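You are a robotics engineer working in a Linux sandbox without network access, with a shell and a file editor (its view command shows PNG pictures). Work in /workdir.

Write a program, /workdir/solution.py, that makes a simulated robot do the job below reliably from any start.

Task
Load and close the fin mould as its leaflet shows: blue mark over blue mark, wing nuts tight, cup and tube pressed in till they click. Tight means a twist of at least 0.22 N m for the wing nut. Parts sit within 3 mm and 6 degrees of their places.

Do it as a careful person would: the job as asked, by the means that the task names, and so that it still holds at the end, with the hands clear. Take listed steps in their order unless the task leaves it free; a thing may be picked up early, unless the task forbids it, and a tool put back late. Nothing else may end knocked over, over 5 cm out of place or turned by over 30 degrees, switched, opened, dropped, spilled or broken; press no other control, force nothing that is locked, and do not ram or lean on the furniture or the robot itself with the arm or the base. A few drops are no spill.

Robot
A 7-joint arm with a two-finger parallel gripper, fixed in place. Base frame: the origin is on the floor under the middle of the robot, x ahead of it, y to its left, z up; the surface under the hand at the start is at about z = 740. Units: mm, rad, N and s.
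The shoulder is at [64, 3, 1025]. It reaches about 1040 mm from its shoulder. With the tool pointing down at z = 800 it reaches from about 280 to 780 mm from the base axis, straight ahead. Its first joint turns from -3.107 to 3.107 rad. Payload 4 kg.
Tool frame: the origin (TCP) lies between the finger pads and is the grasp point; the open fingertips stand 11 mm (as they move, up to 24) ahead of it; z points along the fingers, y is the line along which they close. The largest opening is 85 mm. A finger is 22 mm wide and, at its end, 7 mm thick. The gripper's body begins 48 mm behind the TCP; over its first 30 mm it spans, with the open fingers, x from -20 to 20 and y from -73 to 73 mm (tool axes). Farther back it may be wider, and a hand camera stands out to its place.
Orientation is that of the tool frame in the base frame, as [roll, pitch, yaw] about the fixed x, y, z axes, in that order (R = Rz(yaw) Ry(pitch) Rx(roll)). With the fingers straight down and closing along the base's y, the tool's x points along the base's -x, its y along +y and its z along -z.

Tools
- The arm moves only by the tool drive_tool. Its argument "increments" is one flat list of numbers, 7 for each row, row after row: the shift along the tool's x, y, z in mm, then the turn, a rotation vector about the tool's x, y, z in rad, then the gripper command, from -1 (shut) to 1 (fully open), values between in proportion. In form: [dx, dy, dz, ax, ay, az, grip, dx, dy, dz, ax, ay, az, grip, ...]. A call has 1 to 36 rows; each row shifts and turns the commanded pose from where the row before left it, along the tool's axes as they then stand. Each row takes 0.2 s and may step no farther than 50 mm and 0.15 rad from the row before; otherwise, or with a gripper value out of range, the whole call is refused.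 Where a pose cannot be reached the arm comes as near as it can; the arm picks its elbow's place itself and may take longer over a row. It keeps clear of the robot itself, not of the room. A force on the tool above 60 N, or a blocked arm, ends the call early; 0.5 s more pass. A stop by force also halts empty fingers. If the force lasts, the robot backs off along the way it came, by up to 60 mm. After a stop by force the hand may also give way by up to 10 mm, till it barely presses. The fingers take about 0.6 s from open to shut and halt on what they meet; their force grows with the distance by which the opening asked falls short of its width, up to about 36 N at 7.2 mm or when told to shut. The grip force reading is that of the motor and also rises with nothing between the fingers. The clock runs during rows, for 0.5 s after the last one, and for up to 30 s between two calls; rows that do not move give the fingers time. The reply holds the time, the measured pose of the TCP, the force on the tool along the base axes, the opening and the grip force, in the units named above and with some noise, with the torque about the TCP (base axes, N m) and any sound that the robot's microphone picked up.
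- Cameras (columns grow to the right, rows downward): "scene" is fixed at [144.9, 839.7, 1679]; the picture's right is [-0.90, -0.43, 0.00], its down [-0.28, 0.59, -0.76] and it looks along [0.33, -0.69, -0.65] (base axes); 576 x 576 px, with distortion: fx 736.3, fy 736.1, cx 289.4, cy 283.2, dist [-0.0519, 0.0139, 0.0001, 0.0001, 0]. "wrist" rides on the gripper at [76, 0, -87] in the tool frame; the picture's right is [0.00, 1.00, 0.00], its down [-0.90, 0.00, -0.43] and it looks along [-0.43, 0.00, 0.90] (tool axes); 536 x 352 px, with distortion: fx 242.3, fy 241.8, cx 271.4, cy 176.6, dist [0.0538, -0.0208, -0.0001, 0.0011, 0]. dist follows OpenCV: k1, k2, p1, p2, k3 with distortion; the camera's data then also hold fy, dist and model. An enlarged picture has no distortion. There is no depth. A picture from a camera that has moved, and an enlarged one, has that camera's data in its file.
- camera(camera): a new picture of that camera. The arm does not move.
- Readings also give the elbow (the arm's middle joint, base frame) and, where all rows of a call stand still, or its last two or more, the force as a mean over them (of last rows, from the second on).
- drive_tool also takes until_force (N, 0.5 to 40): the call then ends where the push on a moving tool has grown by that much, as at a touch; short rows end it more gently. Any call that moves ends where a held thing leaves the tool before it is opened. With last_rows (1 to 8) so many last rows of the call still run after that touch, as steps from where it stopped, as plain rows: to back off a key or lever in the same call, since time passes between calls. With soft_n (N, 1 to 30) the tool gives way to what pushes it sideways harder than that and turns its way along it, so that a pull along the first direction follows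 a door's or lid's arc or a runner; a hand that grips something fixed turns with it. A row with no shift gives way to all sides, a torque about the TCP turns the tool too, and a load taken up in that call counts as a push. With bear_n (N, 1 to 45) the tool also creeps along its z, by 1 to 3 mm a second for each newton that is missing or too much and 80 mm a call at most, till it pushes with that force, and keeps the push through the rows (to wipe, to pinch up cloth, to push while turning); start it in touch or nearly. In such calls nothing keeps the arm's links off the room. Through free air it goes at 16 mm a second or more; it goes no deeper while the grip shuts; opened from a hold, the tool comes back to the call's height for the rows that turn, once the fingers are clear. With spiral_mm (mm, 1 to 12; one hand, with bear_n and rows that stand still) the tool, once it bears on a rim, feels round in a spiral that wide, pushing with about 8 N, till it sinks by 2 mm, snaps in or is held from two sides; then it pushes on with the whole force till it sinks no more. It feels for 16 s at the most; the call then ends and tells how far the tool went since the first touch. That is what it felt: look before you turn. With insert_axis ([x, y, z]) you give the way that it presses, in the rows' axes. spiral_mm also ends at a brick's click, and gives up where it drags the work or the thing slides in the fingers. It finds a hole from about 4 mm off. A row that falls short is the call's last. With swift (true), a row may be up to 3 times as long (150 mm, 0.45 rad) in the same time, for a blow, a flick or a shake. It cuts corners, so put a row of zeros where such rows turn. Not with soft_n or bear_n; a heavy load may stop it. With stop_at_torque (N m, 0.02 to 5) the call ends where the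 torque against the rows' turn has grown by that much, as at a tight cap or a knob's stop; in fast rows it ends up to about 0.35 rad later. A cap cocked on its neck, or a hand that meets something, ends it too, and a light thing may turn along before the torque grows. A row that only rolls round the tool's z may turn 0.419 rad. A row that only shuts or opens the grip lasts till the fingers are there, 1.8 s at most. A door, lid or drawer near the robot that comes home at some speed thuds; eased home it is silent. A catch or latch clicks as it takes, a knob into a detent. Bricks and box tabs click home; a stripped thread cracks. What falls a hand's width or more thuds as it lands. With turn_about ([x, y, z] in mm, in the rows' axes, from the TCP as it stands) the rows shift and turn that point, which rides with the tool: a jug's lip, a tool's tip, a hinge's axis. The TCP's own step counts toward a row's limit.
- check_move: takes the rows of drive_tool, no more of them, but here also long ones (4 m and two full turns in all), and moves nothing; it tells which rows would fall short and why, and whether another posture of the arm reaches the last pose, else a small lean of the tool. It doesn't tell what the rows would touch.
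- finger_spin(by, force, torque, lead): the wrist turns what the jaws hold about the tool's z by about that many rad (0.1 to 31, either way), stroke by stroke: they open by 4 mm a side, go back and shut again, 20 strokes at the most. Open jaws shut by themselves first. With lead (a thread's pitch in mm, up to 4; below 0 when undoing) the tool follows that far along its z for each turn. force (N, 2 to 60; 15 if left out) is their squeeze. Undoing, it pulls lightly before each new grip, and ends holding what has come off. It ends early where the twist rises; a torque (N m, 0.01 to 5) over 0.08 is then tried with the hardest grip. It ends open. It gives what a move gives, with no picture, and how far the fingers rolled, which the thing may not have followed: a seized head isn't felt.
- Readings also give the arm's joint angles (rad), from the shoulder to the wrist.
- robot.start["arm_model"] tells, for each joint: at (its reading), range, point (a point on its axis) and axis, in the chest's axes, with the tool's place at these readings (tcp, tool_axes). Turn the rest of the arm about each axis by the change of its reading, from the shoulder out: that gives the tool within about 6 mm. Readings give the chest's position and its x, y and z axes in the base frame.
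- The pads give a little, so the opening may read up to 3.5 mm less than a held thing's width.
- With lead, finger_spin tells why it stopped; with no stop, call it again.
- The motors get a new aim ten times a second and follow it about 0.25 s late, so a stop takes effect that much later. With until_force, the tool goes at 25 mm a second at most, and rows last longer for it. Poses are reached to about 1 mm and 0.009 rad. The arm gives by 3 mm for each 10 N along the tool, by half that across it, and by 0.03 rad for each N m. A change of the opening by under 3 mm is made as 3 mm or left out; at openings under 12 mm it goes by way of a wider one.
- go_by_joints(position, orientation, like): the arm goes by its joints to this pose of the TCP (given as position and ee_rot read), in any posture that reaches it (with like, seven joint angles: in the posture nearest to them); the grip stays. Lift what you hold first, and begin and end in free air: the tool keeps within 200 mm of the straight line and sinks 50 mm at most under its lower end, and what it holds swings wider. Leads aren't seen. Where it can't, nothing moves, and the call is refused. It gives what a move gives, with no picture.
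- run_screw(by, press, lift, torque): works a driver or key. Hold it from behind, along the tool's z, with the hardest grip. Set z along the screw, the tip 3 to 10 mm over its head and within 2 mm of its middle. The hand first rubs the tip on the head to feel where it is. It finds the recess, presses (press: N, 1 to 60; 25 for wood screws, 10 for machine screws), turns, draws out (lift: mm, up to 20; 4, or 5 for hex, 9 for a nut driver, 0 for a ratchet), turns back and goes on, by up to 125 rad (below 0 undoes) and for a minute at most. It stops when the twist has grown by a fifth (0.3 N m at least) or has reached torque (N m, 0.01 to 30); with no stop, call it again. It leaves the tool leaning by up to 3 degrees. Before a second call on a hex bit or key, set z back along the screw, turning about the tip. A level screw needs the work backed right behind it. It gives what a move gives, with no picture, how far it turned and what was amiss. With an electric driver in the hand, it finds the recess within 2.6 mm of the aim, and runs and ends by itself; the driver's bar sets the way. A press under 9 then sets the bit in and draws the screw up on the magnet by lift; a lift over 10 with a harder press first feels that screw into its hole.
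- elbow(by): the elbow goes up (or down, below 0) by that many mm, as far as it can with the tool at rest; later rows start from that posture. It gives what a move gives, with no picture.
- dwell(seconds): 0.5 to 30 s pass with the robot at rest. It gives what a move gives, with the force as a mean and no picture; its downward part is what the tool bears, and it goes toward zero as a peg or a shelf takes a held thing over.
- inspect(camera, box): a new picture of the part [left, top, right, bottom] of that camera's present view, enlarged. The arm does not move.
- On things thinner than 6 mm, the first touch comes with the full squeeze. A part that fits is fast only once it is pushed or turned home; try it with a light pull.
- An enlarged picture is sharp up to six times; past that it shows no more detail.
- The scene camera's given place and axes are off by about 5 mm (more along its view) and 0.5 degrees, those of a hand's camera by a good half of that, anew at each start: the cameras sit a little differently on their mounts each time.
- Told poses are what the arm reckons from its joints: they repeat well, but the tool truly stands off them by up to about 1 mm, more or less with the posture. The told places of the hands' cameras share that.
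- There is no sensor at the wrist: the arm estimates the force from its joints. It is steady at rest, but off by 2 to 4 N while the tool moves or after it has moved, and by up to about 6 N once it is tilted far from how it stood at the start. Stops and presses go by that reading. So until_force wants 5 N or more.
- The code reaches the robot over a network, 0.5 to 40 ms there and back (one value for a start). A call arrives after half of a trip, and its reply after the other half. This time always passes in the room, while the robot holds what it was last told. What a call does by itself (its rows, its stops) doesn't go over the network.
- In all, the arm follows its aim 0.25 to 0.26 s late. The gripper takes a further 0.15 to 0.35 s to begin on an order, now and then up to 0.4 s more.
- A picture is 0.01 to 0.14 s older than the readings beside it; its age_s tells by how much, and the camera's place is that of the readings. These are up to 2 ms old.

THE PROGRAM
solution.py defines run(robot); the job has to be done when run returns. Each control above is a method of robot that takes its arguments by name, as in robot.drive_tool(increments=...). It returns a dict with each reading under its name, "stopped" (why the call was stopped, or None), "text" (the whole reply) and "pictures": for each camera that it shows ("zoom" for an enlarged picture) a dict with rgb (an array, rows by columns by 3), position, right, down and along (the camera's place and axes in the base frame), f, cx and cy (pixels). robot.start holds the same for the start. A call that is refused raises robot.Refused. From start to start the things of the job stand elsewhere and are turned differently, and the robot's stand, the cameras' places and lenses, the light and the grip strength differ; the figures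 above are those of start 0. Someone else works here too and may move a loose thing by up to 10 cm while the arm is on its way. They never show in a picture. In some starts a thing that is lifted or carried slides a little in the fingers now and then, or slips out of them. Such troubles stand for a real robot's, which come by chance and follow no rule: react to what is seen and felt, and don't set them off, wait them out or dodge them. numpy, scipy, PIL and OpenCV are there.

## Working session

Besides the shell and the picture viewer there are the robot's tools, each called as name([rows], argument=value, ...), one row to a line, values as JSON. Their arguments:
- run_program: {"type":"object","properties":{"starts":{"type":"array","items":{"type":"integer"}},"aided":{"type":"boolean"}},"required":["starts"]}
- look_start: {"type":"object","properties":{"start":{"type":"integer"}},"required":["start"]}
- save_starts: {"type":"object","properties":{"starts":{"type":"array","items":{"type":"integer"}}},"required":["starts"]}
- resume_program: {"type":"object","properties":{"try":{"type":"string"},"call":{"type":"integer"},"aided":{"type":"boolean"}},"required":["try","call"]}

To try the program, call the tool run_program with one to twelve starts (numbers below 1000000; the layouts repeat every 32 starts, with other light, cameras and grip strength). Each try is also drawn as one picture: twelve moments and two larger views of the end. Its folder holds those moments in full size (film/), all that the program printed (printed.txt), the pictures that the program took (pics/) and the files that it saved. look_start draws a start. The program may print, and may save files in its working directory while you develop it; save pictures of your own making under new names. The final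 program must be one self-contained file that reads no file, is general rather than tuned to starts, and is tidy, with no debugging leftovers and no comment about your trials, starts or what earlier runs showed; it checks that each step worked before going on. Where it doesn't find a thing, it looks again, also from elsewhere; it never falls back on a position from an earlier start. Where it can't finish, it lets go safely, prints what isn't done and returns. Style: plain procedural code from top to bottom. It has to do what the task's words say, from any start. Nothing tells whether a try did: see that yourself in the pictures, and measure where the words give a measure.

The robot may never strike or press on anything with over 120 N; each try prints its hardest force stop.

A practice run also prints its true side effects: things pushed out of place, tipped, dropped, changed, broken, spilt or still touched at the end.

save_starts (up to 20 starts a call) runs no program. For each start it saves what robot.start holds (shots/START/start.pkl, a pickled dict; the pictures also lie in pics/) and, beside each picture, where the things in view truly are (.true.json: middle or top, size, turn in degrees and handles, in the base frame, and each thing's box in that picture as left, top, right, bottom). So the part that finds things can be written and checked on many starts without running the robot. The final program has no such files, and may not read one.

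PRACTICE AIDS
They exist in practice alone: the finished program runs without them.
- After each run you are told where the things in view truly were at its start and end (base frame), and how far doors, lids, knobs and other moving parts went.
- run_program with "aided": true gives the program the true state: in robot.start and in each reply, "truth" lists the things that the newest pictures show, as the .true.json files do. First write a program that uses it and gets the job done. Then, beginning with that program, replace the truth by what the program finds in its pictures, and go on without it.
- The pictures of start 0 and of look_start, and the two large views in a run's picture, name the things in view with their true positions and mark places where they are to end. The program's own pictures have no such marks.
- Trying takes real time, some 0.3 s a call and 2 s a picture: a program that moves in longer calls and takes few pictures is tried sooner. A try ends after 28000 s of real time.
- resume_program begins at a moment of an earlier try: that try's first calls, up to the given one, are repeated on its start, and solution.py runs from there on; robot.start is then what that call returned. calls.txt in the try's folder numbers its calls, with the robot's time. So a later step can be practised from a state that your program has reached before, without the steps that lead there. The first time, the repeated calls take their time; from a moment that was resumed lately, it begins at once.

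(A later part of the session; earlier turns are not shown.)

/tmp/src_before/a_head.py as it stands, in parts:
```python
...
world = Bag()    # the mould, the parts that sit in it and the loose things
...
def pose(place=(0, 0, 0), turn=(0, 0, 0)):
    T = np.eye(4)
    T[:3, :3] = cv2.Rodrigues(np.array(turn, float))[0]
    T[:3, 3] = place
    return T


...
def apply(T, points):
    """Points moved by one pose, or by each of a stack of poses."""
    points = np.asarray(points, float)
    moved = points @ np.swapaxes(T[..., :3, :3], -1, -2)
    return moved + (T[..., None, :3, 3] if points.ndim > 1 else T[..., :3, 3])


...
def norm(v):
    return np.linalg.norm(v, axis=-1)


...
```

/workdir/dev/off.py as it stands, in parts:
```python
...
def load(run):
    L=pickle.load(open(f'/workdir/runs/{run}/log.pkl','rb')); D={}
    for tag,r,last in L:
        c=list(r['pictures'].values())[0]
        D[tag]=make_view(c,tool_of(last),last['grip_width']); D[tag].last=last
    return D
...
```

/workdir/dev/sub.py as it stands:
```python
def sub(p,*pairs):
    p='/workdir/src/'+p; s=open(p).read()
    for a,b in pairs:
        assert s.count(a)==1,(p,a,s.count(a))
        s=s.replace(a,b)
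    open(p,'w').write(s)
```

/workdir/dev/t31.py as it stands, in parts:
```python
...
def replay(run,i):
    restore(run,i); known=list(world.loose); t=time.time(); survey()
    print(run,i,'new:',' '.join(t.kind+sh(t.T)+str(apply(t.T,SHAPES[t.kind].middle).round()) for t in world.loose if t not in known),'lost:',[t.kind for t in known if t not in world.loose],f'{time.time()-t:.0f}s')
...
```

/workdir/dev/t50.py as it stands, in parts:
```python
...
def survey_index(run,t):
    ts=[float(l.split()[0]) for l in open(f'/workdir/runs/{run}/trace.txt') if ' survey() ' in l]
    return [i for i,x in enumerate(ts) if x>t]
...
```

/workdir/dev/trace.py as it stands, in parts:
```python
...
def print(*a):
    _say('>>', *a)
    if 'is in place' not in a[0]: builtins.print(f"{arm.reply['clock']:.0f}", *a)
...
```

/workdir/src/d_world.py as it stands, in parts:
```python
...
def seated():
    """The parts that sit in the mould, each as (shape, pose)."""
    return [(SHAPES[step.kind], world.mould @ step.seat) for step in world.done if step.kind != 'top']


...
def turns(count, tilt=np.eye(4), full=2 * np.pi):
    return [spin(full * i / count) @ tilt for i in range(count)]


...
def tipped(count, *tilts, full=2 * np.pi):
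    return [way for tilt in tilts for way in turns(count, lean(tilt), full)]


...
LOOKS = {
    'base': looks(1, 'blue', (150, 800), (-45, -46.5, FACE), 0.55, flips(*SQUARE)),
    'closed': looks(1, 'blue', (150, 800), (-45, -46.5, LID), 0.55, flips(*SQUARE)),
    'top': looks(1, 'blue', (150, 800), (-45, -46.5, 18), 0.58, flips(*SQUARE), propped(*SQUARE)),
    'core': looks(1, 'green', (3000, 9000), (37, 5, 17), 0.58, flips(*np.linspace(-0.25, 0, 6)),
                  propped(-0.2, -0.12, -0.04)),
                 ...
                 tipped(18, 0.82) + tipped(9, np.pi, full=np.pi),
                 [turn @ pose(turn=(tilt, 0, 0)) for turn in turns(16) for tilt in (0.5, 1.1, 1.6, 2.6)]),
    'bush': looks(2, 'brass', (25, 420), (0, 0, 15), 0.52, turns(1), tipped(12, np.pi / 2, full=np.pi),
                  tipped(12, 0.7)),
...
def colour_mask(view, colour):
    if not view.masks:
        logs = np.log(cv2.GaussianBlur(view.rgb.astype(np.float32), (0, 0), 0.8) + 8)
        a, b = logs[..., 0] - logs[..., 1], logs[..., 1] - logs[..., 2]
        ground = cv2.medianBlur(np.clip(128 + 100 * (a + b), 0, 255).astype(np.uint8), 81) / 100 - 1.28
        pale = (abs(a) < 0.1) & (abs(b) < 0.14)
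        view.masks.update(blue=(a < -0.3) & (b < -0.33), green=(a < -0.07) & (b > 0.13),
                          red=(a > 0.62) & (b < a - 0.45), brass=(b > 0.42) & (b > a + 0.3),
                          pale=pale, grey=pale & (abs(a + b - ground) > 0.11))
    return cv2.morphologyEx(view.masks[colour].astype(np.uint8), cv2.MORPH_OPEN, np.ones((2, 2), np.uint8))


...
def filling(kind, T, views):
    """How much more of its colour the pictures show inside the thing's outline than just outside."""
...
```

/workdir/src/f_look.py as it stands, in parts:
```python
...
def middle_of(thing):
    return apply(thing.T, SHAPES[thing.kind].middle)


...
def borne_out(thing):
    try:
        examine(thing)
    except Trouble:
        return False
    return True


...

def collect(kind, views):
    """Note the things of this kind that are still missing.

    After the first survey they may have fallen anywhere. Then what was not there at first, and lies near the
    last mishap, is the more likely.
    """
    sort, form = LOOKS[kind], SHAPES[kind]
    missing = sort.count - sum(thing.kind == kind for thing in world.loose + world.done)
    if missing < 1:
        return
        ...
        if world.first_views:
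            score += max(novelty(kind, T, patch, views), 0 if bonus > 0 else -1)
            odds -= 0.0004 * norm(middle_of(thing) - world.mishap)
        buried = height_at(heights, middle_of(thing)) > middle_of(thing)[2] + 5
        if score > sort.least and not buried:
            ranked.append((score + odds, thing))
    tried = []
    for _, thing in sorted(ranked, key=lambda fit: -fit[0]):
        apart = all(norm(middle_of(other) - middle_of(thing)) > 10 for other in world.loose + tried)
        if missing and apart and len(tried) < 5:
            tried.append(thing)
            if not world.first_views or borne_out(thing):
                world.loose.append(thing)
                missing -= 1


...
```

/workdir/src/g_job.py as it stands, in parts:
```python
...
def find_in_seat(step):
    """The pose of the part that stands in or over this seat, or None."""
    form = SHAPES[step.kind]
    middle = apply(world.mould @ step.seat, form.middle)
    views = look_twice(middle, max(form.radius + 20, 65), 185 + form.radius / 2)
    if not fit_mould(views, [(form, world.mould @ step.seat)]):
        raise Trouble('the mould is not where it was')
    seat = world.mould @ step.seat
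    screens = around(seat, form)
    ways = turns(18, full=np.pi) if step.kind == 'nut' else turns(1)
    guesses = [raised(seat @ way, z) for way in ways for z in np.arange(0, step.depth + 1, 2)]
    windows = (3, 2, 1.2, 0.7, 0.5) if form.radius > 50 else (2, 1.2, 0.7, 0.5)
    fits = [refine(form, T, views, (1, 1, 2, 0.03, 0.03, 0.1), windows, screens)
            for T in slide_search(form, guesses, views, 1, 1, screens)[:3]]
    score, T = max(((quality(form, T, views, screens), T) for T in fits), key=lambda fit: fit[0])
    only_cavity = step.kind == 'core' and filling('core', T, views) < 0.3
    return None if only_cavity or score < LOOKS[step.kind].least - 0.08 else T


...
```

```bash
cd /workdir && cat src/e_arm.py && cat dev/t47.py dev/t50.py dev/t31.py && ls runs
```

```text
# ---------------------------------------------------------------- moving the arm

DOWN = pose(turn=(np.pi, 0, 0))
STILL = [0.0] * 6


def note(reply):
    arm.reply, arm.width = reply, reply['grip_width']
    arm.tool = pose(reply['position'])
    arm.tool[:3, :3] = Rotation.from_euler('xyz', reply['ee_rot']).as_matrix()
    heard = ''.join(line for line in reply['text'].splitlines() if line.startswith('heard'))
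    arm.clicked = (arm.clicked or 'snap' in heard or 'click' in heard) and 'pop' not in heard


def slipped():
    """The part has left its place in the fingers; it still counts as held if they cannot shut."""
    kind = arm.held.kind
    note(arm.robot.drive_tool(increments=[*STILL, arm.grip]))
    arm.held.width = arm.width
    if arm.width < 1:
        arm.held = None
    return Trouble(f'the {kind} slipped {"in" if arm.held else "out of"} the fingers')


def drive(rows, **guards):
    """Run the rows; tell whether one of the guards stopped them."""
    for first in range(0, len(rows), 36):
        increments = [float(value) for row in rows[first:first + 36] for value in (*row, arm.grip)]
        note(arm.robot.drive_tool(increments=increments, **guards))
        stop = arm.reply['stopped']
        if arm.held and ('left the tool' in (stop or '') or arm.width < arm.held.width - 4):
            raise slipped()
        if stop and not guards:
            raise Trouble(stop)
        if stop or 'out of reach' in arm.reply['text']:
            return bool(stop)
    return False


def set_opening(width):
    arm.grip = float(np.clip(width / 42.5 - 1, -1, 1))


def jaws(width):
    set_opening(width)
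    drive([STILL])


def raised(T, by):
    return pose(UP * by) @ T


def rows_through(poses, step, turn_step=0.14):
    rows = []
    for A, B in zip(poses, poses[1:]):
        change = inv(A) @ B
        shift, turn = change[:3, 3], turn_of(change)
        count = int(max(norm(shift) / step, norm(turn) / turn_step)) + 1
        rows += [[*apply(pose(turn=-turn * i / count), shift / count), *turn / count] for i in range(count)]
    return rows


def glide(goal, step=12, **guards):
    return drive(rows_through([arm.tool, goal], step) + [STILL] * (not guards), **guards)


def off_by(goal):
    """How far the tool is from the goal, in mm at the fingers."""
    change = inv(arm.tool) @ goal
    return norm(change[:3, 3]) + 60 * norm(turn_of(change))


def settle(goal, tolerance=0.6):
    for _ in range(4):
        if off_by(goal) < tolerance:
            break
        glide(goal)


def lower(distance, force, step=3):
    """Go straight down till something pushes back; tell whether it did."""
    return glide(raised(arm.tool, -distance), step, until_force=force)


def swing(a, b):
    """The least turn that takes direction a to direction b."""
    axis = np.cross(a, b)
    return unit(axis) * np.arctan2(norm(axis), a @ b)


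def corner(a, b, opposite):
    """The angle between the sides a and b of a triangle."""
    return np.arccos(np.clip((a ** 2 + b ** 2 - opposite ** 2) / (2 * a * b), -1, 1))


def posture(poses):
    """With the elbow up: the wrist's distance from the shoulder, and its angles.

    The hand is turned to a side round the forearm, bent off the forearm's line, and rolled round its own.
    """
    line = apply(poses, (0, 0, -arm.hand)) - arm.shoulder
    stretch, left = norm(line), unit(np.cross(UP, line))
    dip = corner(arm.fore, stretch, arm.upper)[..., None]
    forearm = np.cos(dip) * unit(line) - np.sin(dip) * np.cross(unit(line), left)
    R = np.stack([np.cross(left, forearm), left, forearm], -2) @ poses[..., :3, :3]
    return Bag(stretch=stretch, side=bearing(R[..., 2]), bend=np.arccos(np.clip(R[..., 2, 2], -1, 1)),
               roll=bearing(R[..., 2, :]))


def pose_with(place, side, bend, roll):
    """The tool pose at this place that has the elbow up and the wrist at these angles."""
    hand = pose(UP * arm.fore) @ spin(side) @ lean(bend) @ spin(np.pi - roll) @ pose(UP * arm.hand)
    (x, y, z), line = hand[:3, 3], place - arm.shoulder
    out = np.sqrt(max(1, norm(line[:2]) ** 2 - y ** 2))
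    pitch = np.arctan2(out, line[2]) + corner(np.hypot(x, z), np.hypot(out, line[2]), arm.upper) - np.arctan2(x, z)
    T = spin(bearing(line) - np.arctan2(y, out)) @ lean(pitch) @ hand
    T[:3, 3] = place
    return T


def sweep(goal, step):
    """Poses straight to the goal. The wrist's angles change evenly, which keeps them off their stops."""
    start, end = (np.array([*T[:3, 3], posture(T).side, posture(T).bend, posture(T).roll]) for T in (arm.tool, goal))
    rolled = arm.reply['joint angles'][6]
    end[5] = start[5] + wrap(rolled + end[5] - start[5]) - rolled
    change = end - start
    count = int(max(norm(change[:3]) / step, norm(change[3:5]) / 0.09, abs(change[5]) / 0.13)) + 2
    return np.array([pose_with(state[:3], *state[3:]) for state in np.linspace(start, end, count)])


def hand_points(width):
    points = []
    for i, box in enumerate(hand_boxes(width)):
        spacing = 6 if i < 8 and i % 4 < 2 else 12 if i < 9 else 24
        grid = block(*(np.linspace(*ends, int(np.ceil(np.ptp(ends) / spacing)) + 1) for ends in box))
        points.append(grid[np.any([np.isin(grid[:, k], box[k]) for k in range(3)], 0)])
    return np.vstack(points)


def load_points():
    if not arm.held:
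        return np.zeros((0, 3))
    form = SHAPES[arm.held.kind]
    foot = form.solids[0].min(0), form.solids[0].max(0)
    sole = block(*(np.arange(foot[0][k], foot[1][k], 12) for k in (0, 1)), [foot[0][2]])
    return apply(arm.held.T, np.vstack([form.corners, sole[:len(sole) * (form.radius > 50)]]))


def route(goal, spare):
    """Rows to the goal that pass over everything on the way, with this spare height."""
    step = 16 if arm.held else 40
    poses = sweep(goal, step)
    heights = np.maximum(widened(height_map(scenery()), 12) + 9, BENCH + 24)
    points = np.vstack([hand_points(arm.width), hand_points(42.5 * (arm.grip + 1)), load_points()])
    need = np.maximum(0, spare - headroom(heights, poses, points))
    index = np.arange(len(poses))
    lifts = (need - 0.7 * step * np.maximum(0, abs(index[:, None] - index) - 1)).max(1)
    poses = [raised(T, lift) for T, lift in zip(poses, lifts)]
    up = rows_through([arm.tool, poses[0]], 12) + [STILL] if lifts[0] > 0.5 else []
    down = [STILL] + rows_through([poses[-1], goal], 10) if lifts[-1] > 0.5 else []
    return up + rows_through(poses, 1.2 * step) + down + [STILL]


def rise():
    glide(raised(arm.tool, max(0, BENCH + 200 - arm.tool[2, 3])), 15)


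def unwind():
    """Go to a plain posture, elbow up, high over the middle of the bench."""
    home = np.array([520, 0, BENCH + 260])
    rise()
    glide(pose((min(0, 600 - arm.tool[0, 3]), 0, 0)) @ arm.tool, 30)
    for _ in range(3):
        try:
            return note(arm.robot.go_by_joints(position=home.tolist(), orientation=[np.pi, 0, np.pi / 2],
                                               like=[0, 0.4, 0, 1.5, 0, 1.2, 1.5]))
        except arm.robot.Refused:
            plumb = pose(turn=swing(arm.tool[:3, 2], -UP)) @ arm.tool @ spin(0.7 * arm.reply['joint angles'][6])
            plumb[:3, 3] = home
            glide(plumb, 30)
            note(arm.robot.elbow(by=300))
    raise Trouble('the arm does not come to a plain posture')


def travel(goal, spare=0):
    plain = posture(arm.tool)
    if norm(wrap(np.subtract(arm.reply['joint angles'][5:], (plain.bend, plain.roll)))) > 0.5 and off_by(goal) > 50:
        note(arm.robot.elbow(by=300))
    if arm.reply['joint angles'][5] < 0 and not arm.held:
        unwind()
    drive(route(goal, spare))
    if off_by(goal) > 8 and norm(arm.reply['contact_force']) < 9:
        unwind()
        drive(route(goal, spare))
    if off_by(goal) > 8:
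        raise Trouble('the arm fell short of a pose')


# ---------------------------------------------------------------- planning grips and views

def strain(poses, roll=None):
    """How awkward the poses are for the arm; endless where it cannot take them and rise from them."""
    low, high = posture(poses), posture(raised(poses, 55))
    farthest, sharpest = np.maximum(low.stretch, high.stretch), np.maximum(low.bend, high.bend)
    limit = arm.upper + arm.fore - 7
    tilt = np.arccos(np.clip(-poses[..., 2, 2], -1, 1))
    cost = (tilt / 0.8) ** 2 + np.maximum(0, farthest - limit + 25) / 40
    cost += 2 * np.maximum(0, 0.7 - low.bend) + 3 * np.maximum(0, sharpest - 1.75)
    cost += 0.4 * np.maximum(0, abs(low.side) - 0.8)
    if roll is None:
        cost += 0.4 * (low.roll / 2.7) ** 6 + 0.04 * abs(low.roll - arm.reply['joint angles'][6])
    else:
        cost += 0.5 * abs(low.roll - roll)
    able = (farthest < limit) & (low.stretch > 255) & (low.bend > 0.35) & (sharpest < 1.97)
    return np.where(able & (abs(low.side) < 2.85) & (abs(low.roll) < 2.7) & (tilt < 1.2), cost, np.inf)


def danger_maps(things):
    """Height maps with growing margins, each with the price of coming into it."""
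    heights = height_map(things)
    return [(widened(heights, margin), price) for margin, price in ((2, np.inf), (5, 0.8), (10, 0.3))]


def pose_costs(poses, widths, maps, roll=None):
    """Strain, plus a price for coming near things with the hand at these openings."""
    cost = strain(poses, roll)
    points = np.vstack([hand_points(width) for width in widths])
    for some, (heights, price) in [(points[::15], maps[0])] + [(points, entry) for entry in maps]:
        left = np.isfinite(cost)
        if left.any():
            cost[left] += np.where(headroom(heights, poses[left], some) < 0.9, price, 0)
    return cost


def grip_choices(point, width, ways, pads, price=0.0, most=105):
    """Tool poses in a part's frame that put the point at each (across, depth) of the pads.

    The hand tilts about the pads by up to the most, in degrees.
    """
    choices = [(pose(point) @ way @ DOWN @ lean(tilt) @ pose((-across, 0, depth - tip(width))),
                price + 0.08 * abs(across) + 1.2 / depth)
               for way, tilt, (across, depth) in product(ways, np.radians(np.arange(-most, most + 1, 7.5)), pads)]
    return Bag(width=width, poses=np.array([T for T, _ in choices]), prices=np.array([p for _, p in choices]))


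def end_to_end(length, depth):
    """Grips on the two ends of a lying round part."""
    ways = [pose(turn=(side * np.pi / 2, 0, 0)) for side in (-1, 1)]
    return grip_choices((0, 0, length / 2), length, ways, [(across, depth) for across in (0, -9.5, 9.5)], 2.0, 0)


SHALLOW = [(0, 4), (-5, 4), (5, 4), (-8, 3), (8, 3)]
CORNER = [(-8.5, 2.3), (8.5, 2.3)]
DEEP = [(0, 12), (0, 7), (-5, 7), (5, 7)]
GRIPS = {
    'dowel': [grip_choices((0, 0, 29), 10, turns(1), DEEP + SHALLOW + CORNER), end_to_end(36, 3)],
    'bush': [grip_choices((0, 0, z), 14, turns(1), SHALLOW, price) for z, price in ((13.5, 0), (9, 0.3))]
    + [end_to_end(17, 5)],
    'core': [grip_choices((x, 0, 13.5), 56, turns(2), SHALLOW, price, 30) for x, price in ((28, 0), (12, 0.5))],
    'top': [grip_choices((2, 0, 36), 18, turns(2), DEEP, most=15)],
    'nut': [grip_choices((0, 0, 8.5), 15, turns(2), SHALLOW),
            grip_choices((0, 0, 15), 42, flips(np.pi / 2), DEEP + SHALLOW + CORNER, 1.0, 165)],
    'cup': [grip_choices((0, 0, 26), 31.6, turns(1), DEEP + SHALLOW[:1], most=150), end_to_end(40, 11)],
    'tube': [grip_choices((0, 0, z), 13, turns(1), DEEP + SHALLOW, price) for z, price in ((40, 0), (45, 0.2))]
    + [end_to_end(50, 4)],
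}
ROUND = ('dowel', 'bush', 'cup', 'tube')
SELF_RIGHTING = {'bush': [lean(-0.35), lean(0.35)], 'nut': [pose(turn=(side * 0.6, 0, 0)) for side in (-1, 1)]}


def grip_tables(thing, starts, goals, straight):
    """For each sort of grip and opening, the costs of its grips at each start and at each goal."""
    for grips in GRIPS[thing.kind][:1 if straight else None]:
        able = np.isfinite(strain(starts[:, None] @ grips.poses)).any(0)
        able &= (grips.poses[:, 2, 2] < -0.9999) | (not straight)
        tools = goals[:, None] @ grips.poses[able]
        places = pose_costs(tools, (grips.width, grips.width + 8), thing.there, 2.0 if straight else None)
        places += grips.prices[able] + np.maximum(0, -0.6 * tools[..., 2, 0])
        useful = np.isfinite(places).any(0)
        poses = grips.poses[able][useful]
        for gap, price in ((14, 0), (7, 0.6), (3, 1.5)) if useful.any() else ():
            picks = pose_costs(starts[:, None] @ poses, (grips.width, grips.width + gap), thing.here) + price
            yield Bag(poses=poses, width=grips.width, opening=grips.width + gap, picks=picks, places=places[:, useful])


def alike(kind, T, count):
    """The pose, and those that look the same since the part is round or has two like ends."""
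    if kind not in ROUND:
        return T[None]
    if abs(T[2, 2]) > 0.98:
        poses = T @ np.array(turns(count))
    else:
        poses = T @ spin(bearing(T[2, :3])) @ np.array(turns(4))
    if kind in ('dowel', 'bush') and not upright(T):
        poses = np.concatenate([poses, poses @ about(SHAPES[kind].middle, DOWN)])
    return poses


def plan(thing, goals, straight=False, onward=0.0):
    """The cheapest way to take the thing and bring it to one of the goals, each with its onward cost.

    straight asks for the fingers along the part's axis, with the wrist wound back for screwing.
    """
    starts = alike(thing.kind, thing.T, 24)
    best = Bag(cost=np.inf)
    for table in grip_tables(thing, starts, goals, straight):
        places = table.places + np.reshape(onward, (-1, 1))
        total = table.picks.min(0) + places.min(0)
        k = total.argmin()
        if total[k] < best.cost:
            best = Bag(cost=total[k], grip=table.poses[k], width=table.width, opening=table.opening,
                       start=starts[table.picks[:, k].argmin()], goal=goals[places[:, k].argmin()])
    return best


def room_map(thing, z):
    """How far it is from each spot to the nearest other thing that stands higher than z."""
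    return cv2.distanceTransform((height_map(scenery(thing)) <= z).astype(np.uint8), cv2.DIST_L2, 5)


def handy_places(thing, ways):
    """The thing, turned in these ways, on a few spots of free bench at an easy reach."""
    form = SHAPES[thing.kind]
    room = room_map(thing, BENCH)
    spots = block(np.arange(430, 660, 15), np.arange(-260, 400, 15), [BENCH])
    worth = np.minimum(height_at(room, spots), form.radius + 70) - 0.03 * norm(spots - thing.T[:3, 3])
    poses = []
    for _ in range(4):
        spot = spots[worth.argmax()]
        if not poses or height_at(room, spot) > form.radius + 15:
            rests = [rested(form, way, BENCH) for way in ways]
            poses += [pose((spot - apply(T, form.middle)) * (1, 1, 0)) @ T for T in rests]
        worth[norm(spots - spot) < 70] = -np.inf
    return np.array(poses)


def releases(thing, T):
    """The poses in which the thing may be let go so that it comes to rest at T."""
    if thing.kind in SELF_RIGHTING and upright(T) and not upright(thing.T):
        return np.array([rested(SHAPES[thing.kind], T @ tilt, BENCH) for tilt in SELF_RIGHTING[thing.kind]])
    return alike(thing.kind, T, 1)


def plan_via(thing, places, goals, straight=False):
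    """The cheapest way to put the thing at one of the places, from where it is to go on to a goal."""
    starts = np.concatenate([alike(thing.kind, T, 2) for T in places])
    onward = np.full(len(places), 99.0)
    for table in grip_tables(thing, starts, goals, straight):
        onward = np.minimum(onward, (table.picks + table.places.min(0)).reshape(len(places), -1).min(1))
    good = onward < onward.min() + 0.6
    stops = [releases(thing, T) for T in places[good]]
    return plan(thing, np.concatenate(stops), onward=np.repeat(onward[good] + 0.5, len(stops[0])))


def plan_move(thing, goals, straight, bias):
    """A way to a goal; where that, with the bias, costs much, maybe one to a handier place first."""
    form = SHAPES[thing.kind]
    thing.here = thing.there = danger_maps(scenery(thing))
    if thing.kind in ('top', 'nut'):
        thing.here = danger_maps(scenery(thing) + [(Bag(solids=form.solids[:1], planes=form.planes[:1]), thing.T)])
    ways = [plan(thing, goals, straight, bias)]
    standing = handy_places(thing, turns(24))
    if ways[0].cost > 3.2:
        ways.append(plan_via(thing, standing, goals, straight))
    if min(way.cost for way in ways) > 4.2 and not upright(thing.T) and form.radius < 50:
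        sides = [NUT_ON_SIDE, inv(NUT_ON_SIDE)] if thing.kind == 'nut' else [lean(np.pi / 2)]
        lying = [way for side in sides for way in turns(12, side)]
        stands = np.concatenate([releases(thing, T) for T in standing[::2]])
        ways.append(plan_via(thing, handy_places(thing, lying), stands))
    way = min(ways, key=lambda way: way.cost)
    way.direct = way is ways[0]
    return way


def vantage(point, sight, others):
    """An easy tool pose from which the camera has the point at these coordinates of its own.

    It keeps away from where the other views were taken, so that together they tell the point's height.
    """
    seen = apply(lens.nominal, sight)
    poses = np.array([pose(point) @ spin(angle) @ DOWN @ lean(tilt) @ pose(-seen)
                      for angle, tilt in product(round_about(24), (0, -0.25, 0.25, -0.5, 0.5))])
    costs = pose_costs(raised(poses, -15), [arm.width], danger_maps(scenery()))
    for view in others:
        costs += 0.05 * np.maximum(0, 100 - norm(apply(poses, lens.nominal[:3, 3]) - view.told[:3, 3]))
    if not np.isfinite(costs.min()):
        raise Trouble('no place to look from')
    return poses[costs.argmin()]
import sys
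args=sys.argv[1:]; sys.argv=sys.argv[:1]
exec(open('/workdir/dev/t31.py').read())
import re, ast
if args[0]=='old':
    for f in sorted(glob.glob('/tmp/src_before/[df]_*.py')): exec(compile(open(f).read(),f,'exec'))
    calibrate=lambda v: None; borne_out=lambda t: True
# replay the survey after each DROP and compare with the truth
for run in args[1:]:
    lines=open(f'/workdir/runs/{run}/trace.txt').read().splitlines()
    n=-1; pending=None
    for l in lines:
        if ' DROP ' in l: pending=l
        elif ' survey() ' in l:
            n+=1
            if pending:
                kind=pending.split()[2]; tr=ast.literal_eval(pending[pending.index('] [')+2:]); pending=None
                restore(run,n); known=list(world.loose)
                try: survey()
                except Trouble as e: print(run,n,e); continue
                new=[t for t in world.loose if t not in known and t.kind==kind]
                d=[min([norm(middle_of(t)-c) for c,_ in tr] or [-1]) for t in new]
                print(run,n,kind,'OK ' if d and max(d)<6 else 'BAD',np.round(d),[sh(t.T) for t in new],tr, 'others',[t.kind for t in world.loose if t not in known and t.kind!=kind],flush=True)
import sys
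args=sys.argv[1:]; sys.argv=sys.argv[:1]
exec(open('/workdir/dev/t31.py').read())
import re
def survey_index(run,t):
    ts=[float(l.split()[0]) for l in open(f'/workdir/runs/{run}/trace.txt') if ' survey() ' in l]
    return [i for i,x in enumerate(ts) if x>t]
def crops(run,t,kind,p,count=3,per=3):
    rows=[]
    for i in survey_index(run,t)[:count]:
        restore(run,i); p=np.array(p,float)
        vs=[v for v in S[i] if within(v,project(v,p),15)]
        vs.sort(key=lambda v:norm(v.told[:3,3]-p)); row=[]
        for v in vs[:per]:
            u=project(v,p); im=cv2.getRectSubPix(np.ascontiguousarray(v.rgb[:,:,::-1]).astype(np.uint8),(70,70),tuple(map(float,u)))
            m=cv2.getRectSubPix(colour_mask(v,LOOKS[kind].colour)*255,(70,70),tuple(map(float,u)))
            row+= [cv2.resize(im,None,fx=3,fy=3,interpolation=cv2.INTER_CUBIC),cv2.resize(np.dstack([m]*3),None,fx=3,fy=3,interpolation=cv2.INTER_NEAREST)]
        row+=[np.zeros((210,210,3),np.uint8)]*(2*per-len(row))
        rows.append(np.hstack(row))
    return np.vstack(rows)
if args and args[0]=='crops':
    cv2.imwrite('/workdir/v/a.png',np.vstack([crops('034_start80',298,'bush',(684,68,783),2),crops('034_start69',703,'bush',(648,56,772),2),crops('034_start74',1205,'nut',(632,-39,754),2)]))
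exec(open('/workdir/dev/off.py').read())
# replay later surveys: t31.py run index[,index]
start=pickle.load(open(sorted(glob.glob('/workdir/shots/*/start.pkl'))[0],'rb'))
joints=np.array(start['arm_model']['point'])
arm.shoulder=np.array(start['chest position'])+(*joints[0,:2],joints[1,2]); arm.upper,arm.fore=norm(joints[3]-joints[1]),norm(joints[5]-joints[3]); arm.hand=norm(start['arm_model']['tcp']-joints[5])
arm.reply={'joint angles':[0]*7}; arm.width=85; arm.held=None
def restore(run,i):
    global S,scan
    S=scans(run); st=pickle.load(open(f'/workdir/runs/{run}/surveys.pkl','rb'))[i]
    world.mould=st['mould']; world.done=[Bag(kind=k,seat=s) for k,s in st['done']]; world.loose=[Bag(kind=k,T=T) for k,T in st['loose']]
    world.mirages=list(st['mirages']); world.mishap=st.get("mishap",np.array([550,0,800])); world.obstacles=[]; world.leaflet=[]; world.first_views=S[0] if i else []; world.scans=i
    scan=lambda: S[i]
    return {t.kind+str(t.T[:2,3].round(-1)) for t in world.loose}
calibrate=lambda v: None; borne_out=lambda t: True
def replay(run,i):
    restore(run,i); known=list(world.loose); t=time.time(); survey()
    print(run,i,'new:',' '.join(t.kind+sh(t.T)+str(apply(t.T,SHAPES[t.kind].middle).round()) for t in world.loose if t not in known),'lost:',[t.kind for t in known if t not in world.loose],f'{time.time()-t:.0f}s')
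if __name__=='__main__' and len(sys.argv)>2:
    for i in sys.argv[2].split(','): replay(sys.argv[1],int(i))
002_start0
003_start0
004_start0
005_start0
006_start0
007_start0
008_start0
009_start0
010_start0
011_start0
012_start1
012_start14
012_start3
012_start4
012_start6
012_start9
013_start3
013_start4
014_start0
014_start1
014_start14
014_start18
014_start2
014_start4
014_start6
014_start9
015_start0
015_start1
015_start18
015_start2
015_start6
015_start9
016_start0
016_start1
016_start2
016_start4
017_start0
018_start1
018_start18
018_start2
018_start4
018_start6
018_start9
020_start11
020_start12
020_start13
020_start15
020_start16
020_start3
021_start10
021_start17
021_start19
021_start4
021_start5
021_start8
022_start11
022_start14
022_start15
022_start16
022_start3
022_start7
023_start11
023_start14
023_start15
023_start16
023_start3
023_start7
024_start10
024_start13
024_start17
024_start4
024_start5
024_start8
025_start10
025_start11
025_start12
025_start13
025_start14
025_start15
025_start3
025_start4
025_start5
025_start6
025_start7
025_start8
026_start0
026_start1
026_start12
026_start14
026_start16
026_start17
026_start18
026_start19
026_start2
026_start44
026_start46
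026_start9
027_start44
028_start18
029_start14
030_start1
031_start1
031_start14
031_start17
031_start18
031_start2
031_start35
031_start37
031_start39
031_start42
031_start44
031_start45
031_start51
032_start2
032_start32
032_start33
032_start36
032_start37
032_start38
032_start40
032_start41
032_start43
032_start45
032_start47
032_start51
033_start66
033_start72
034_start67
034_start69
034_start74
034_start77
034_start80
034_start82
```

```bash
cd /workdir && cp -r src /tmp/src_before_fix35 && python3 - <<'E'
exec(open('/workdir/dev/sub.py').read())
sub('g_job.py',("filling('core', T, views) < 0.3","filling('core', T, views) < 0.6"),("score < LOOKS[step.kind].least - 0.08 else T","score < LOOKS[step.kind].least else T"))
E
cat dev/off.py; python3 - <<'E'
import pickle,numpy as np
d=pickle.load(open('/tmp/ab.pkl','rb'))
print(type(d), len(d))
k=list(d)[0] if isinstance(d,dict) else 0
print(k, type(d[k]))
E
ls dev
```

```text
import glob, pickle, sys, time
sys.path.insert(0,'/workdir')
from mont import mont
for f in sorted(glob.glob('/workdir/src/*.py')): exec(compile(open(f).read(),f,'exec'))
np.set_printoptions(suppress=True, linewidth=200, precision=3)
lens.mount=np.eye(4); lens.scale=1.0
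def cam_of(pic):
    C=np.eye(4); C[:3]=np.stack([pic[k] for k in ('right','down','along','position')],1); return C
def tool_of(r):
    T=np.eye(4); T[:3,:3]=Rotation.from_euler('xyz',r['ee_rot']).as_matrix(); T[:3,3]=r['position']; return T
def load(run):
    L=pickle.load(open(f'/workdir/runs/{run}/log.pkl','rb')); D={}
    for tag,r,last in L:
        c=list(r['pictures'].values())[0]
        D[tag]=make_view(c,tool_of(last),last['grip_width']); D[tag].last=last
    return D
def truth(s): return pickle.load(open(f'/workdir/runs/012_start{s}/truth.pkl','rb'))
def draw(view,parts,screens=(),k=2,im=None,col=(0,255,0)):
    if im is None: im=cv2.resize(np.ascontiguousarray(view.rgb[:,:,::-1]).astype(np.uint8),None,fx=k,fy=k,interpolation=cv2.INTER_CUBIC)
    for form,T in parts:
        P,N=edges(form,T,view,[*screens,*(p for p in parts if p[1] is not T)])
        if len(P)==0: continue
        for u in (project(view,P)+.5)*k-.5: cv2.circle(im,(int(round(u[0]*16)),int(round(u[1]*16))),16,col,-1,cv2.LINE_AA,4)
    return im
I4=np.eye(4)
STARTS=(1,3,4,6,9,14)
def scans(run):
    S,m,s=pickle.load(open(f'/workdir/runs/{run}/scans.pkl','rb')); lens.mount,lens.scale=m,s; out=[]
    for scan_ in S:
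        vs=[]
        for d in scan_:
            T=d['told']; pic=dict(rgb=d['rgb'],right=T[:3,0],down=T[:3,1],along=T[:3,2],position=T[:3,3],f=d['f'],cx=d['centre'][0],cy=d['centre'][1])
            lens.nominal=inv(d['tool'])@T; vs.append(make_view(pic,d['tool'],85))
        out.append(vs)
    return out
def sh(v): return f"[{v[0,3]:.0f},{v[1,3]:.0f},{v[2,3]:.0f} h{np.degrees(bearing(v[:3,0])):.0f} z{np.degrees(bearing(v[:3,2])):.0f} t{np.degrees(np.arccos(np.clip(v[2,2],-1,1))):.0f}]"
<class 'list'> 44
0 <class 'tuple'>
b1.py
b2.py
base.py
cal.pkl
chk.py
collect.py
data.py
drops.py
e1.py
e2.py
e3.py
e4.py
e5.py
e6.py
e7.py
fake.py
ld.py
modeA.py
modeB.py
modeC.py
mount0.npy
off.py
sub.py
t1.py
t10.py
t11.py
t12.py
t2.py
t20.py
t21.py
t22.py
t23.py
t24.py
t25.py
t26.py
t3.py
t30.py
t31.py
t32.py
t33.py
t34.py
t35.py
t36.py
t37.py
t38.py
t39.py
t4.py
t40.py
t41.py
t42.py
t43.py
t44.py
t45.py
t46.py
t47.py
t48.py
t49.py
t5.py
t50.py
t51.py
t52.py
t6.py
t7.py
t8.py
t9.py
trace.py
v1.py
v2.py
v3.py
vis0.py
```

```bash
cd /workdir && cat dev/t52.py; cat dev/t51.py | head -40
```

```text
exec(open('/workdir/dev/off.py').read())
def ab(v):
    logs=np.log(cv2.GaussianBlur(v.rgb.astype(np.float32),(0,0),0.8)+8); return np.dstack([logs[...,0]-logs[...,1],logs[...,1]-logs[...,2]])
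seen=set(); rows=[]
for d in sorted(glob.glob('/workdir/runs/02[56]_*')+glob.glob('/workdir/runs/03[1-4]_*')):
    run=d.split('/')[-1]; s=run.split('start')[1]
    if s in seen: continue
    seen.add(s)
    S=scans(run)[0]; L=pickle.load(open(d+'/log.pkl','rb')); e=[e for e in L if e['loose'] and sum(k=='bush' for k,_ in e['loose'])==2][0]
    M=e['mould']; face=apply(M,block(np.arange(-80,81,8),(-48,48,44),[FACE])); face=face[~((apply(inv(M),face)[:,1]<0)&(apply(inv(M),face)[:,0]<-20))]
    cav=apply(M,block(np.arange(-30,20,5),(-10,0,10),[FLOOR]))
    ring=np.vstack([apply(T,circle(5.4,17)) for k,T in e['loose'] if k=='bush'])
    side=np.vstack([apply(T,circle(0,9)) for k,T in e['loose'] if k=='bush'])
    out=[]
    for P in (np.vstack([face,cav]),ring):
        q=np.vstack([sample(ab(v),project(v,P[within(v,project(v,P))])[None])[0] for v in S if within(v,project(v,P)).any()])
        out.append(q)
    m,b=out
    print(f"{run:12s} mould a {np.percentile(m[:,0],(2,10,50,90)).round(2)} b {np.percentile(m[:,1],(10,50,90)).round(2)} | brass a {np.percentile(b[:,0],(10,50,90)).round(2)} b {np.percentile(b[:,1],(10,50,90)).round(2)}",flush=True)
    rows.append((run,m,b))
pickle.dump(rows,open('/tmp/ab.pkl','wb'))
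exec(open('/workdir/dev/off.py').read())
import collections
def view_of(e):
    lens.nominal=e['nominal']; lens.mount,lens.scale=e['lens']
    pic=dict(e['pic']); pic['rgb']=cv2.imdecode(e['png'],1)
    return make_view(pic,e['tool'],e['width'])
def measure(step,views):
    form=SHAPES[step.kind]
    if not fit_mould(views,[(form,world.mould@step.seat)]): return None
    seat = world.mould @ step.seat
    screens = around(seat, form)
    ways = turns(18, full=np.pi) if step.kind == 'nut' else turns(1)
    guesses = [raised(seat @ way, z) for way in ways for z in np.arange(0, step.depth + 1, 2)]
    windows = (3, 2, 1.2, 0.7, 0.5) if form.radius > 50 else (2, 1.2, 0.7, 0.5)
    fits = [refine(form, T, views, (1, 1, 2, 0.03, 0.03, 0.1), windows, screens)
            for T in slide_search(form, guesses, views, 1, 1, screens)[:3]]
    score, T = max(((quality(form, T, views, screens), T) for T in fits), key=lambda fit: fit[0])
    return score,proud(step,T),filling(step.kind,T,views)
out=[]
for run in sys.argv[2:]:
    try: L=pickle.load(open(f'/workdir/runs/{run}/log.pkl','rb'))
    except Exception: continue
    tr=[l for l in open(f'/workdir/runs/{run}/trace.txt')]
    E=[e for e in L if 'find_in_seat' in e['tag']]
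    for a,b in zip(E[::2],E[1::2]):
        n=len(a['done'])
        world.mould=a['mould']; world.done=[Bag(kind=k,seat=s) for k,s in a['done']]; world.loose=[]; world.leaflet=[]; world.obstacles=[]
        step=leaflet_steps()[n]
        r=measure(step,[view_of(a),view_of(b)])
        said=[l for l in tr if 'find_in_seat(' in l and abs(float(l.split()[0])-b['clock'])<0.3]
        if r: out.append((run,b['clock'],step.kind,bool(said) and '-> None' not in said[0],*r))
pickle.dump(out,open(sys.argv[1],'wb'))
```

```bash
cd /workdir && python3 - <<'E'
import pickle,numpy as np
d=pickle.load(open('/tmp/ab.pkl','rb'))
def old(a,b): return (b>0.42)&(b>a+0.3)
for name,f in [('old',old)]+[(f'k{k}',lambda a,b,k=k:old(a,b)&(b>k*a)) for k in (2.0,2.2,2.35,2.5)]+[(f'k{k}+{c}',lambda a,b,k=k,c=c:old(a,b)&(b>k*a+c)) for k,c in ((1.8,0.15),(2,0.1),(1.6,0.25))]:
    m=np.array([f(x[1][:,0],x[1][:,1]).mean() for x in d]); b=np.array([f(x[2][:,0],x[2][:,1]).mean() for x in d])
    print(name,'mould',np.sort(m)[::-1][:10].round(2),'brass',np.sort(b)[:8].round(2))
E
```

```text
old mould [0.99 0.98 0.96 0.96 0.95 0.78 0.77 0.75 0.73 0.69] brass [0.25 0.25 0.32 0.38 0.43 0.45 0.5  0.51]
k2.0 mould [0.84 0.61 0.46 0.37 0.21 0.13 0.06 0.02 0.01 0.01] brass [0.25 0.25 0.32 0.38 0.43 0.45 0.5  0.51]
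k2.2 mould [0.12 0.03 0.   0.   0.   0.   0.   0.   0.   0.  ] brass [0.25 0.25 0.32 0.38 0.43 0.45 0.5  0.51]
k2.35 mould [0. 0. 0. 0. 0. 0. 0. 0. 0. 0.] brass [0.25 0.25 0.32 0.38 0.43 0.45 0.5  0.51]
k2.5 mould [0. 0. 0. 0. 0. 0. 0. 0. 0. 0.] brass [0.25 0.25 0.32 0.38 0.43 0.45 0.5  0.51]
k1.8+0.15 mould [0.07 0.06 0.06 0.   0.   0.   0.   0.   0.   0.  ] brass [0.25 0.25 0.32 0.38 0.43 0.45 0.5  0.51]
k2+0.1 mould [0.02 0.   0.   0.   0.   0.   0.   0.   0.   0.  ] brass [0.25 0.25 0.32 0.38 0.43 0.45 0.5  0.51]
k1.6+0.25 mould [0. 0. 0. 0. 0. 0. 0. 0. 0. 0.] brass [0.25 0.25 0.32 0.38 0.43 0.45 0.5  0.51]
```

```bash
cd /workdir && python3 - <<'E'
exec(open('/workdir/dev/sub.py').read())
sub('d_world.py',("""                          red=(a > 0.62) & (b < a - 0.45), brass=(b > 0.42) & (b > a + 0.3),
""","""                          red=(a > 0.62) & (b < a - 0.45), brass=(b > 0.42) & (b > a + 0.3) & (b > 2.4 * a),
"""),
("""                 [turn @ pose(turn=(tilt, 0, 0)) for turn in turns(16) for tilt in (0.5, 1.1, 1.6, 2.6)]),
""","""                 [way @ pose(turn=(tilt, 0, 0)) for way in tipped(16, 0, -0.5, 0.5) for tilt in (0.5, 1.1, 1.6, 2.6)]),
"""))
sub('f_look.py',("""def collect(kind, views):
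""","""def apart(thing, others):
    \"\"\"Whether the thing is none of these others, nor a part that sits in the mould.\"\"\"
    middles = [middle_of(other) for other in others] + [apply(T, form.middle) for form, T in seated()]
    return all(norm(middle - middle_of(thing)) > 10 for middle in middles)


def collect(kind, views):
"""),
("""        apart = all(norm(middle_of(other) - middle_of(thing)) > 10 for other in world.loose + tried)
        if missing and apart and len(tried) < 5:
            tried.append(thing)
            if not world.first_views or borne_out(thing):
""","""        if missing and len(tried) < 5 and apart(thing, world.loose + tried):
            tried.append(thing)
            if not world.first_views or borne_out(thing) and apart(thing, world.loose):
"""))
E
cat > dev/t53.py <<'E'
exec(open('/workdir/dev/t50.py').read())
for run,t in (('034_start80',298),('034_start69',703),('034_start74',1205)):
    for i in survey_index(run,t)[:2]: replay(run,i)
E
time python3 dev/t53.py; grep -n "DROP" runs/034_start77/trace.txt | cut -c1-200
```

```text
034_start80 3 new: bush[685,67,773 h-11 z-89 t0][685.  67. 782.] lost: [] 4s
034_start80 4 new: bush[685,67,774 h15 z8 t0][685.  67. 782.] lost: [] 5s
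034_start69 7 new: bush[658,57,771 h-11 z-174 t92][649.  56. 770.] lost: [] 6s
034_start69 8 new: bush[640,55,772 h-4 z8 t88][648.  56. 772.] lost: [] 4s
034_start74 10 new: nut[624,-37,748 h-48 z-40 t51][630. -42. 755.] lost: [] 71s
034_start74 11 new: nut[623,-25,749 h49 z-28 t65][632. -30. 754.] lost: [] 85s
9:  80.8 DROP dowel 13 30 [462.2,145.5,820.8 h-46 t9.1] [([462.0, 118.0, 758.0], 0), ([559.0, -66.0, 758.0], 0)]
35: 199.2 DROP dowel 9 26 [593.3,116.6,819.0 h45 t1.8] [([443.0, 286.0, 776.0], 0), ([590.0, 96.0, 758.0], 0)]
63: 343.6   DROP bush 11 16 [643.6,-221.4,791.5 h30 t15.3] [([658.0, -211.0, 749.0], 0), ([751.0, -67.0, 749.0], 0)]
91: 450.4 DROP bush 12 37 [589.2,-51.1,843.5 h33 t4.1] [([571.0, -61.0, 747.0], 90), ([478.0, 251.0, 774.0], 0)]
138: 694.5 DROP core 17 29 [465.1,112.7,810.9 h114 t2.2] [([456.0, 68.0, 749.0], 0)]
167: 793.2 DROP top 5 11 [536.5,369.0,870.8 h-17 t0.2] [([519.0, 387.0, 764.0], 0)]
194: 903.0 DROP nut 7 18 [463.0,182.2,833.9 h130 t0.8] [([485.0, -167.0, 751.0], 0), ([451.0, 137.0, 747.0], 118)]
235:1224.4 DROP nut 9 30 [533.7,-22.4,811.6 h82 t2.2] [([527.0, -43.0, 751.0], 0), ([427.0, 244.0, 803.0], 0)]
268:1512.3   DROP cup 1 25 [392.7,-99.2,798.4 h4 t44.6] [([419.0, -92.0, 760.0], 180)]
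325:1753.2 DROP tube 7 21 [590.9,102.9,844.3 h-42 t1.2] [([581.0, 91.0, 746.0], 90)]
real	2m58.012s
user	2m51.647s
sys	0m0.788s
```

```bash
cd /workdir && (OMP_NUM_THREADS=1 python3 dev/t47.py new 034_start67 034_start69 034_start74 > /tmp/r1.txt 2>&1 &) ; OMP_NUM_THREADS=1 timeout 570 python3 dev/t47.py new 034_start77 034_start80 034_start82 > /tmp/r2.txt 2>&1; cat /tmp/r1.txt /tmp/r2.txt | cut -c1-210
```

```text
034_start67 1 dowel BAD [16.] ['[562,119,742 h-105 z-109 t26]'] [([555.0, 101.0, 770.0], 0), ([427.0, -137.0, 758.0], 0)] others []
034_start67 2 dowel BAD [18.] ['[497,-65,740 h65 z74 t0]'] [([529.0, 161.0, 776.0], 0), ([488.0, -75.0, 746.0], 93)] others []
034_start67 3 bush OK  [2.] ['[584,129,740 h-78 z124 t0]'] [([582.0, 130.0, 749.0], 0), ([437.0, -183.0, 749.0], 0)] others []
034_start67 6 bush OK  [1.] ['[621,205,740 h-8 z13 t0]'] [([620.0, 205.0, 749.0], 0), ([504.0, 119.0, 774.0], 0)] others []
034_start67 7 core OK  [1.] ['[480,86,774 h-88 z30 t2]'] [([482.0, 38.0, 783.0], 0)] others []
034_start67 8 top OK  [1.] ['[380,191,756 h-129 z141 t18]'] [([374.0, 196.0, 780.0], 18)] others []
034_start67 10 nut BAD [18.] ['[521,1,791 h51 z-175 t0]'] [([468.0, -97.0, 751.0], 0), ([519.0, 6.0, 785.0], 0)] others []
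034_start67 17 cup OK  [2.] ['[470,-155,741 h22 z19 t37]'] [([481.0, -151.0, 759.0], 37)] others []
034_start67 21 tube OK  [0.] ['[551,-93,747 h49 z-153 t92]'] [([529.0, -104.0, 746.0], 90)] others []
034_start69 1 dowel OK  [1.] ['[530,-68,746 h-155 z21 t92]'] [([755.0, -208.0, 758.0], 0), ([546.0, -61.0, 745.0], 90)] others []
034_start69 4 dowel OK  [5.] ['[667,199,745 h88 z90 t85]'] [([663.0, 216.0, 745.0], 90), ([706.0, 145.0, 776.0], 0)] others []
034_start69 5 bush OK  [1.] ['[610,-26,774 h-33 z166 t0]'] [([610.0, -26.0, 783.0], 0), ([583.0, -293.0, 749.0], 0)] others []
034_start69 7 bush OK  [2.] ['[658,57,771 h-11 z-174 t92]'] [([648.0, 56.0, 772.0], 90), ([678.0, 106.0, 774.0], 0)] others []
034_start69 10 core OK  [1.] ['[518,-58,740 h-102 z-45 t0]'] [([509.0, -105.0, 749.0], 0)] others []
034_start69 14 top OK  [2.] ['[517,80,759 h-114 z155 t18]'] [([510.0, 83.0, 780.0], 19)] others []
034_start74 1 dowel OK  [0.] ['[429,-93,740 h-65 z98 t0]'] [([472.0, -195.0, 758.0], 0), ([429.0, -93.0, 758.0], 0)] others []
034_start74 2 dowel BAD [6.] ['[431,-84,744 h-3 z-0 t67]'] [([447.0, -84.0, 745.0], 90), ([500.0, -47.0, 776.0], 0)] others []
034_start74 4 bush OK  [1.] ['[505,-10,774 h-46 z-5 t0]'] [([505.0, -9.0, 783.0], 0), ([503.0, -136.0, 749.0], 0)] others []
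034_start74 5 bush OK  [1.] ['[540,-40,775 h-2 z-168 t0]'] [([525.0, -5.0, 774.0], 0), ([539.0, -39.0, 783.0], 0)] others []
034_start74 6 core OK  [1.] ['[407,95,749 h-34 z179 t18]'] [([443.0, 70.0, 770.0], 18)] others []
034_start74 7 top OK  [0.] ['[504,249,740 h-4 z-68 t0]'] [([504.0, 249.0, 764.0], 0)] others []
034_start74 8 nut OK  [2.] ['[688,-54,757 h-3 z39 t0]'] [([686.0, -53.0, 769.0], 0), ([678.0, 150.0, 751.0], 0)] others []
034_start74 14 cup OK  [3.] ['[583,-159,753 h63 z-28 t90]'] [([599.0, -167.0, 755.0], 90)] others []
034_start74 15 tube BAD [42.] ['[616,-25,746 h-32 z-52 t88]'] [([605.0, -30.0, 777.0], 0)] others []
034_start77 1 dowel OK  [0.] ['[462,118,740 h-5 z-19 t0]'] [([462.0, 118.0, 758.0], 0), ([559.0, -66.0, 758.0], 0)] others []
034_start77 2 dowel OK  [0.] ['[590,96,740 h-33 z-65 t0]'] [([443.0, 286.0, 776.0], 0), ([590.0, 96.0, 758.0], 0)] others ['nut']
034_start77 3 bush OK  [1.] ['[658,-211,740 h-24 z-159 t0]'] [([658.0, -211.0, 749.0], 0), ([751.0, -67.0, 749.0], 0)] others []
034_start77 4 bush OK  [1.] ['[567,-69,748 h162 z58 t91]'] [([571.0, -61.0, 747.0], 90), ([478.0, 251.0, 774.0], 0)] others []
034_start77 8 core OK  [2.] ['[453,116,740 h-88 z7 t0]'] [([456.0, 68.0, 749.0], 0)] others []
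034_start77 9 top OK  [0.] ['[519,387,740 h-18 z77 t0]'] [([519.0, 387.0, 764.0], 0)] others []
034_start77 10 nut OK  [1.] ['[453,147,751 h-20 z-109 t117]'] [([485.0, -167.0, 751.0], 0), ([451.0, 137.0, 747.0], 118)] others []
034_start77 11 nut OK  [1.] ['[527,-43,740 h76 z148 t0]'] [([527.0, -43.0, 751.0], 0), ([427.0, 244.0, 803.0], 0)] others []
034_start77 12 cup OK  [2.] ['[420,-92,782 h110 z-156 t178]'] [([419.0, -92.0, 760.0], 180)] others []
034_start77 14 tube OK  [2.] ['[580,68,747 h86 z87 t88]'] [([581.0, 91.0, 746.0], 90)] others []
034_start80 1 dowel OK  [1.] ['[521,0,740 h-2 z42 t0]'] [([521.0, 1.0, 758.0], 0), ([550.0, -254.0, 758.0], 0)] others []
034_start80 2 dowel OK  [0.] ['[546,34,774 h-9 z-7 t0]'] [([719.0, 95.0, 776.0], 0), ([546.0, 34.0, 792.0], 0)] others []
034_start80 3 bush OK  [2.] ['[685,67,773 h-11 z-89 t0]'] [([439.0, 81.0, 749.0], 0), ([684.0, 68.0, 783.0], 0)] others []
034_start80 8 core OK  [1.] ['[450,-51,740 h-101 z-60 t0]'] [([441.0, -98.0, 749.0], 0)] others []
034_start80 10 top OK  [1.] ['[584,239,740 h-169 z-160 t0]'] [([583.0, 239.0, 764.0], 0)] others []
034_start82 1 dowel BAD [8.] ['[633,14,766 h110 z114 t82]'] [([623.0, 27.0, 775.0], 71), ([404.0, -180.0, 758.0], 0)] others []
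034_start82 3 dowel OK  [1.] ['[622,15,770 h-79 z76 t92]'] [([626.0, 32.0, 770.0], 90), ([621.0, 91.0, 776.0], 0)] others []
034_start82 7 bush OK  [1.] ['[624,10,775 h-4 z179 t0]'] [([624.0, 10.0, 783.0], 0), ([637.0, -354.0, 749.0], 0)] others []
034_start82 8 bush OK  [2.] ['[637,-166,740 h-9 z-59 t0]'] [([646.0, 48.0, 774.0], 0), ([636.0, -166.0, 749.0], 0)] others []
034_start82 9 core OK  [1.] ['[524,-167,740 h-23 z-149 t0]'] [([567.0, -187.0, 749.0], 0)] others []
034_start82 13 top OK  [1.] ['[572,163,757 h3 z94 t19]'] [([572.0, 170.0, 781.0], 19)] others []
034_start82 14 nut OK  [1.] ['[559,-113,753 h80 z-8 t115]'] [([569.0, -115.0, 747.0], 118), ([820.0, -166.0, 751.0], 0)] others []
```

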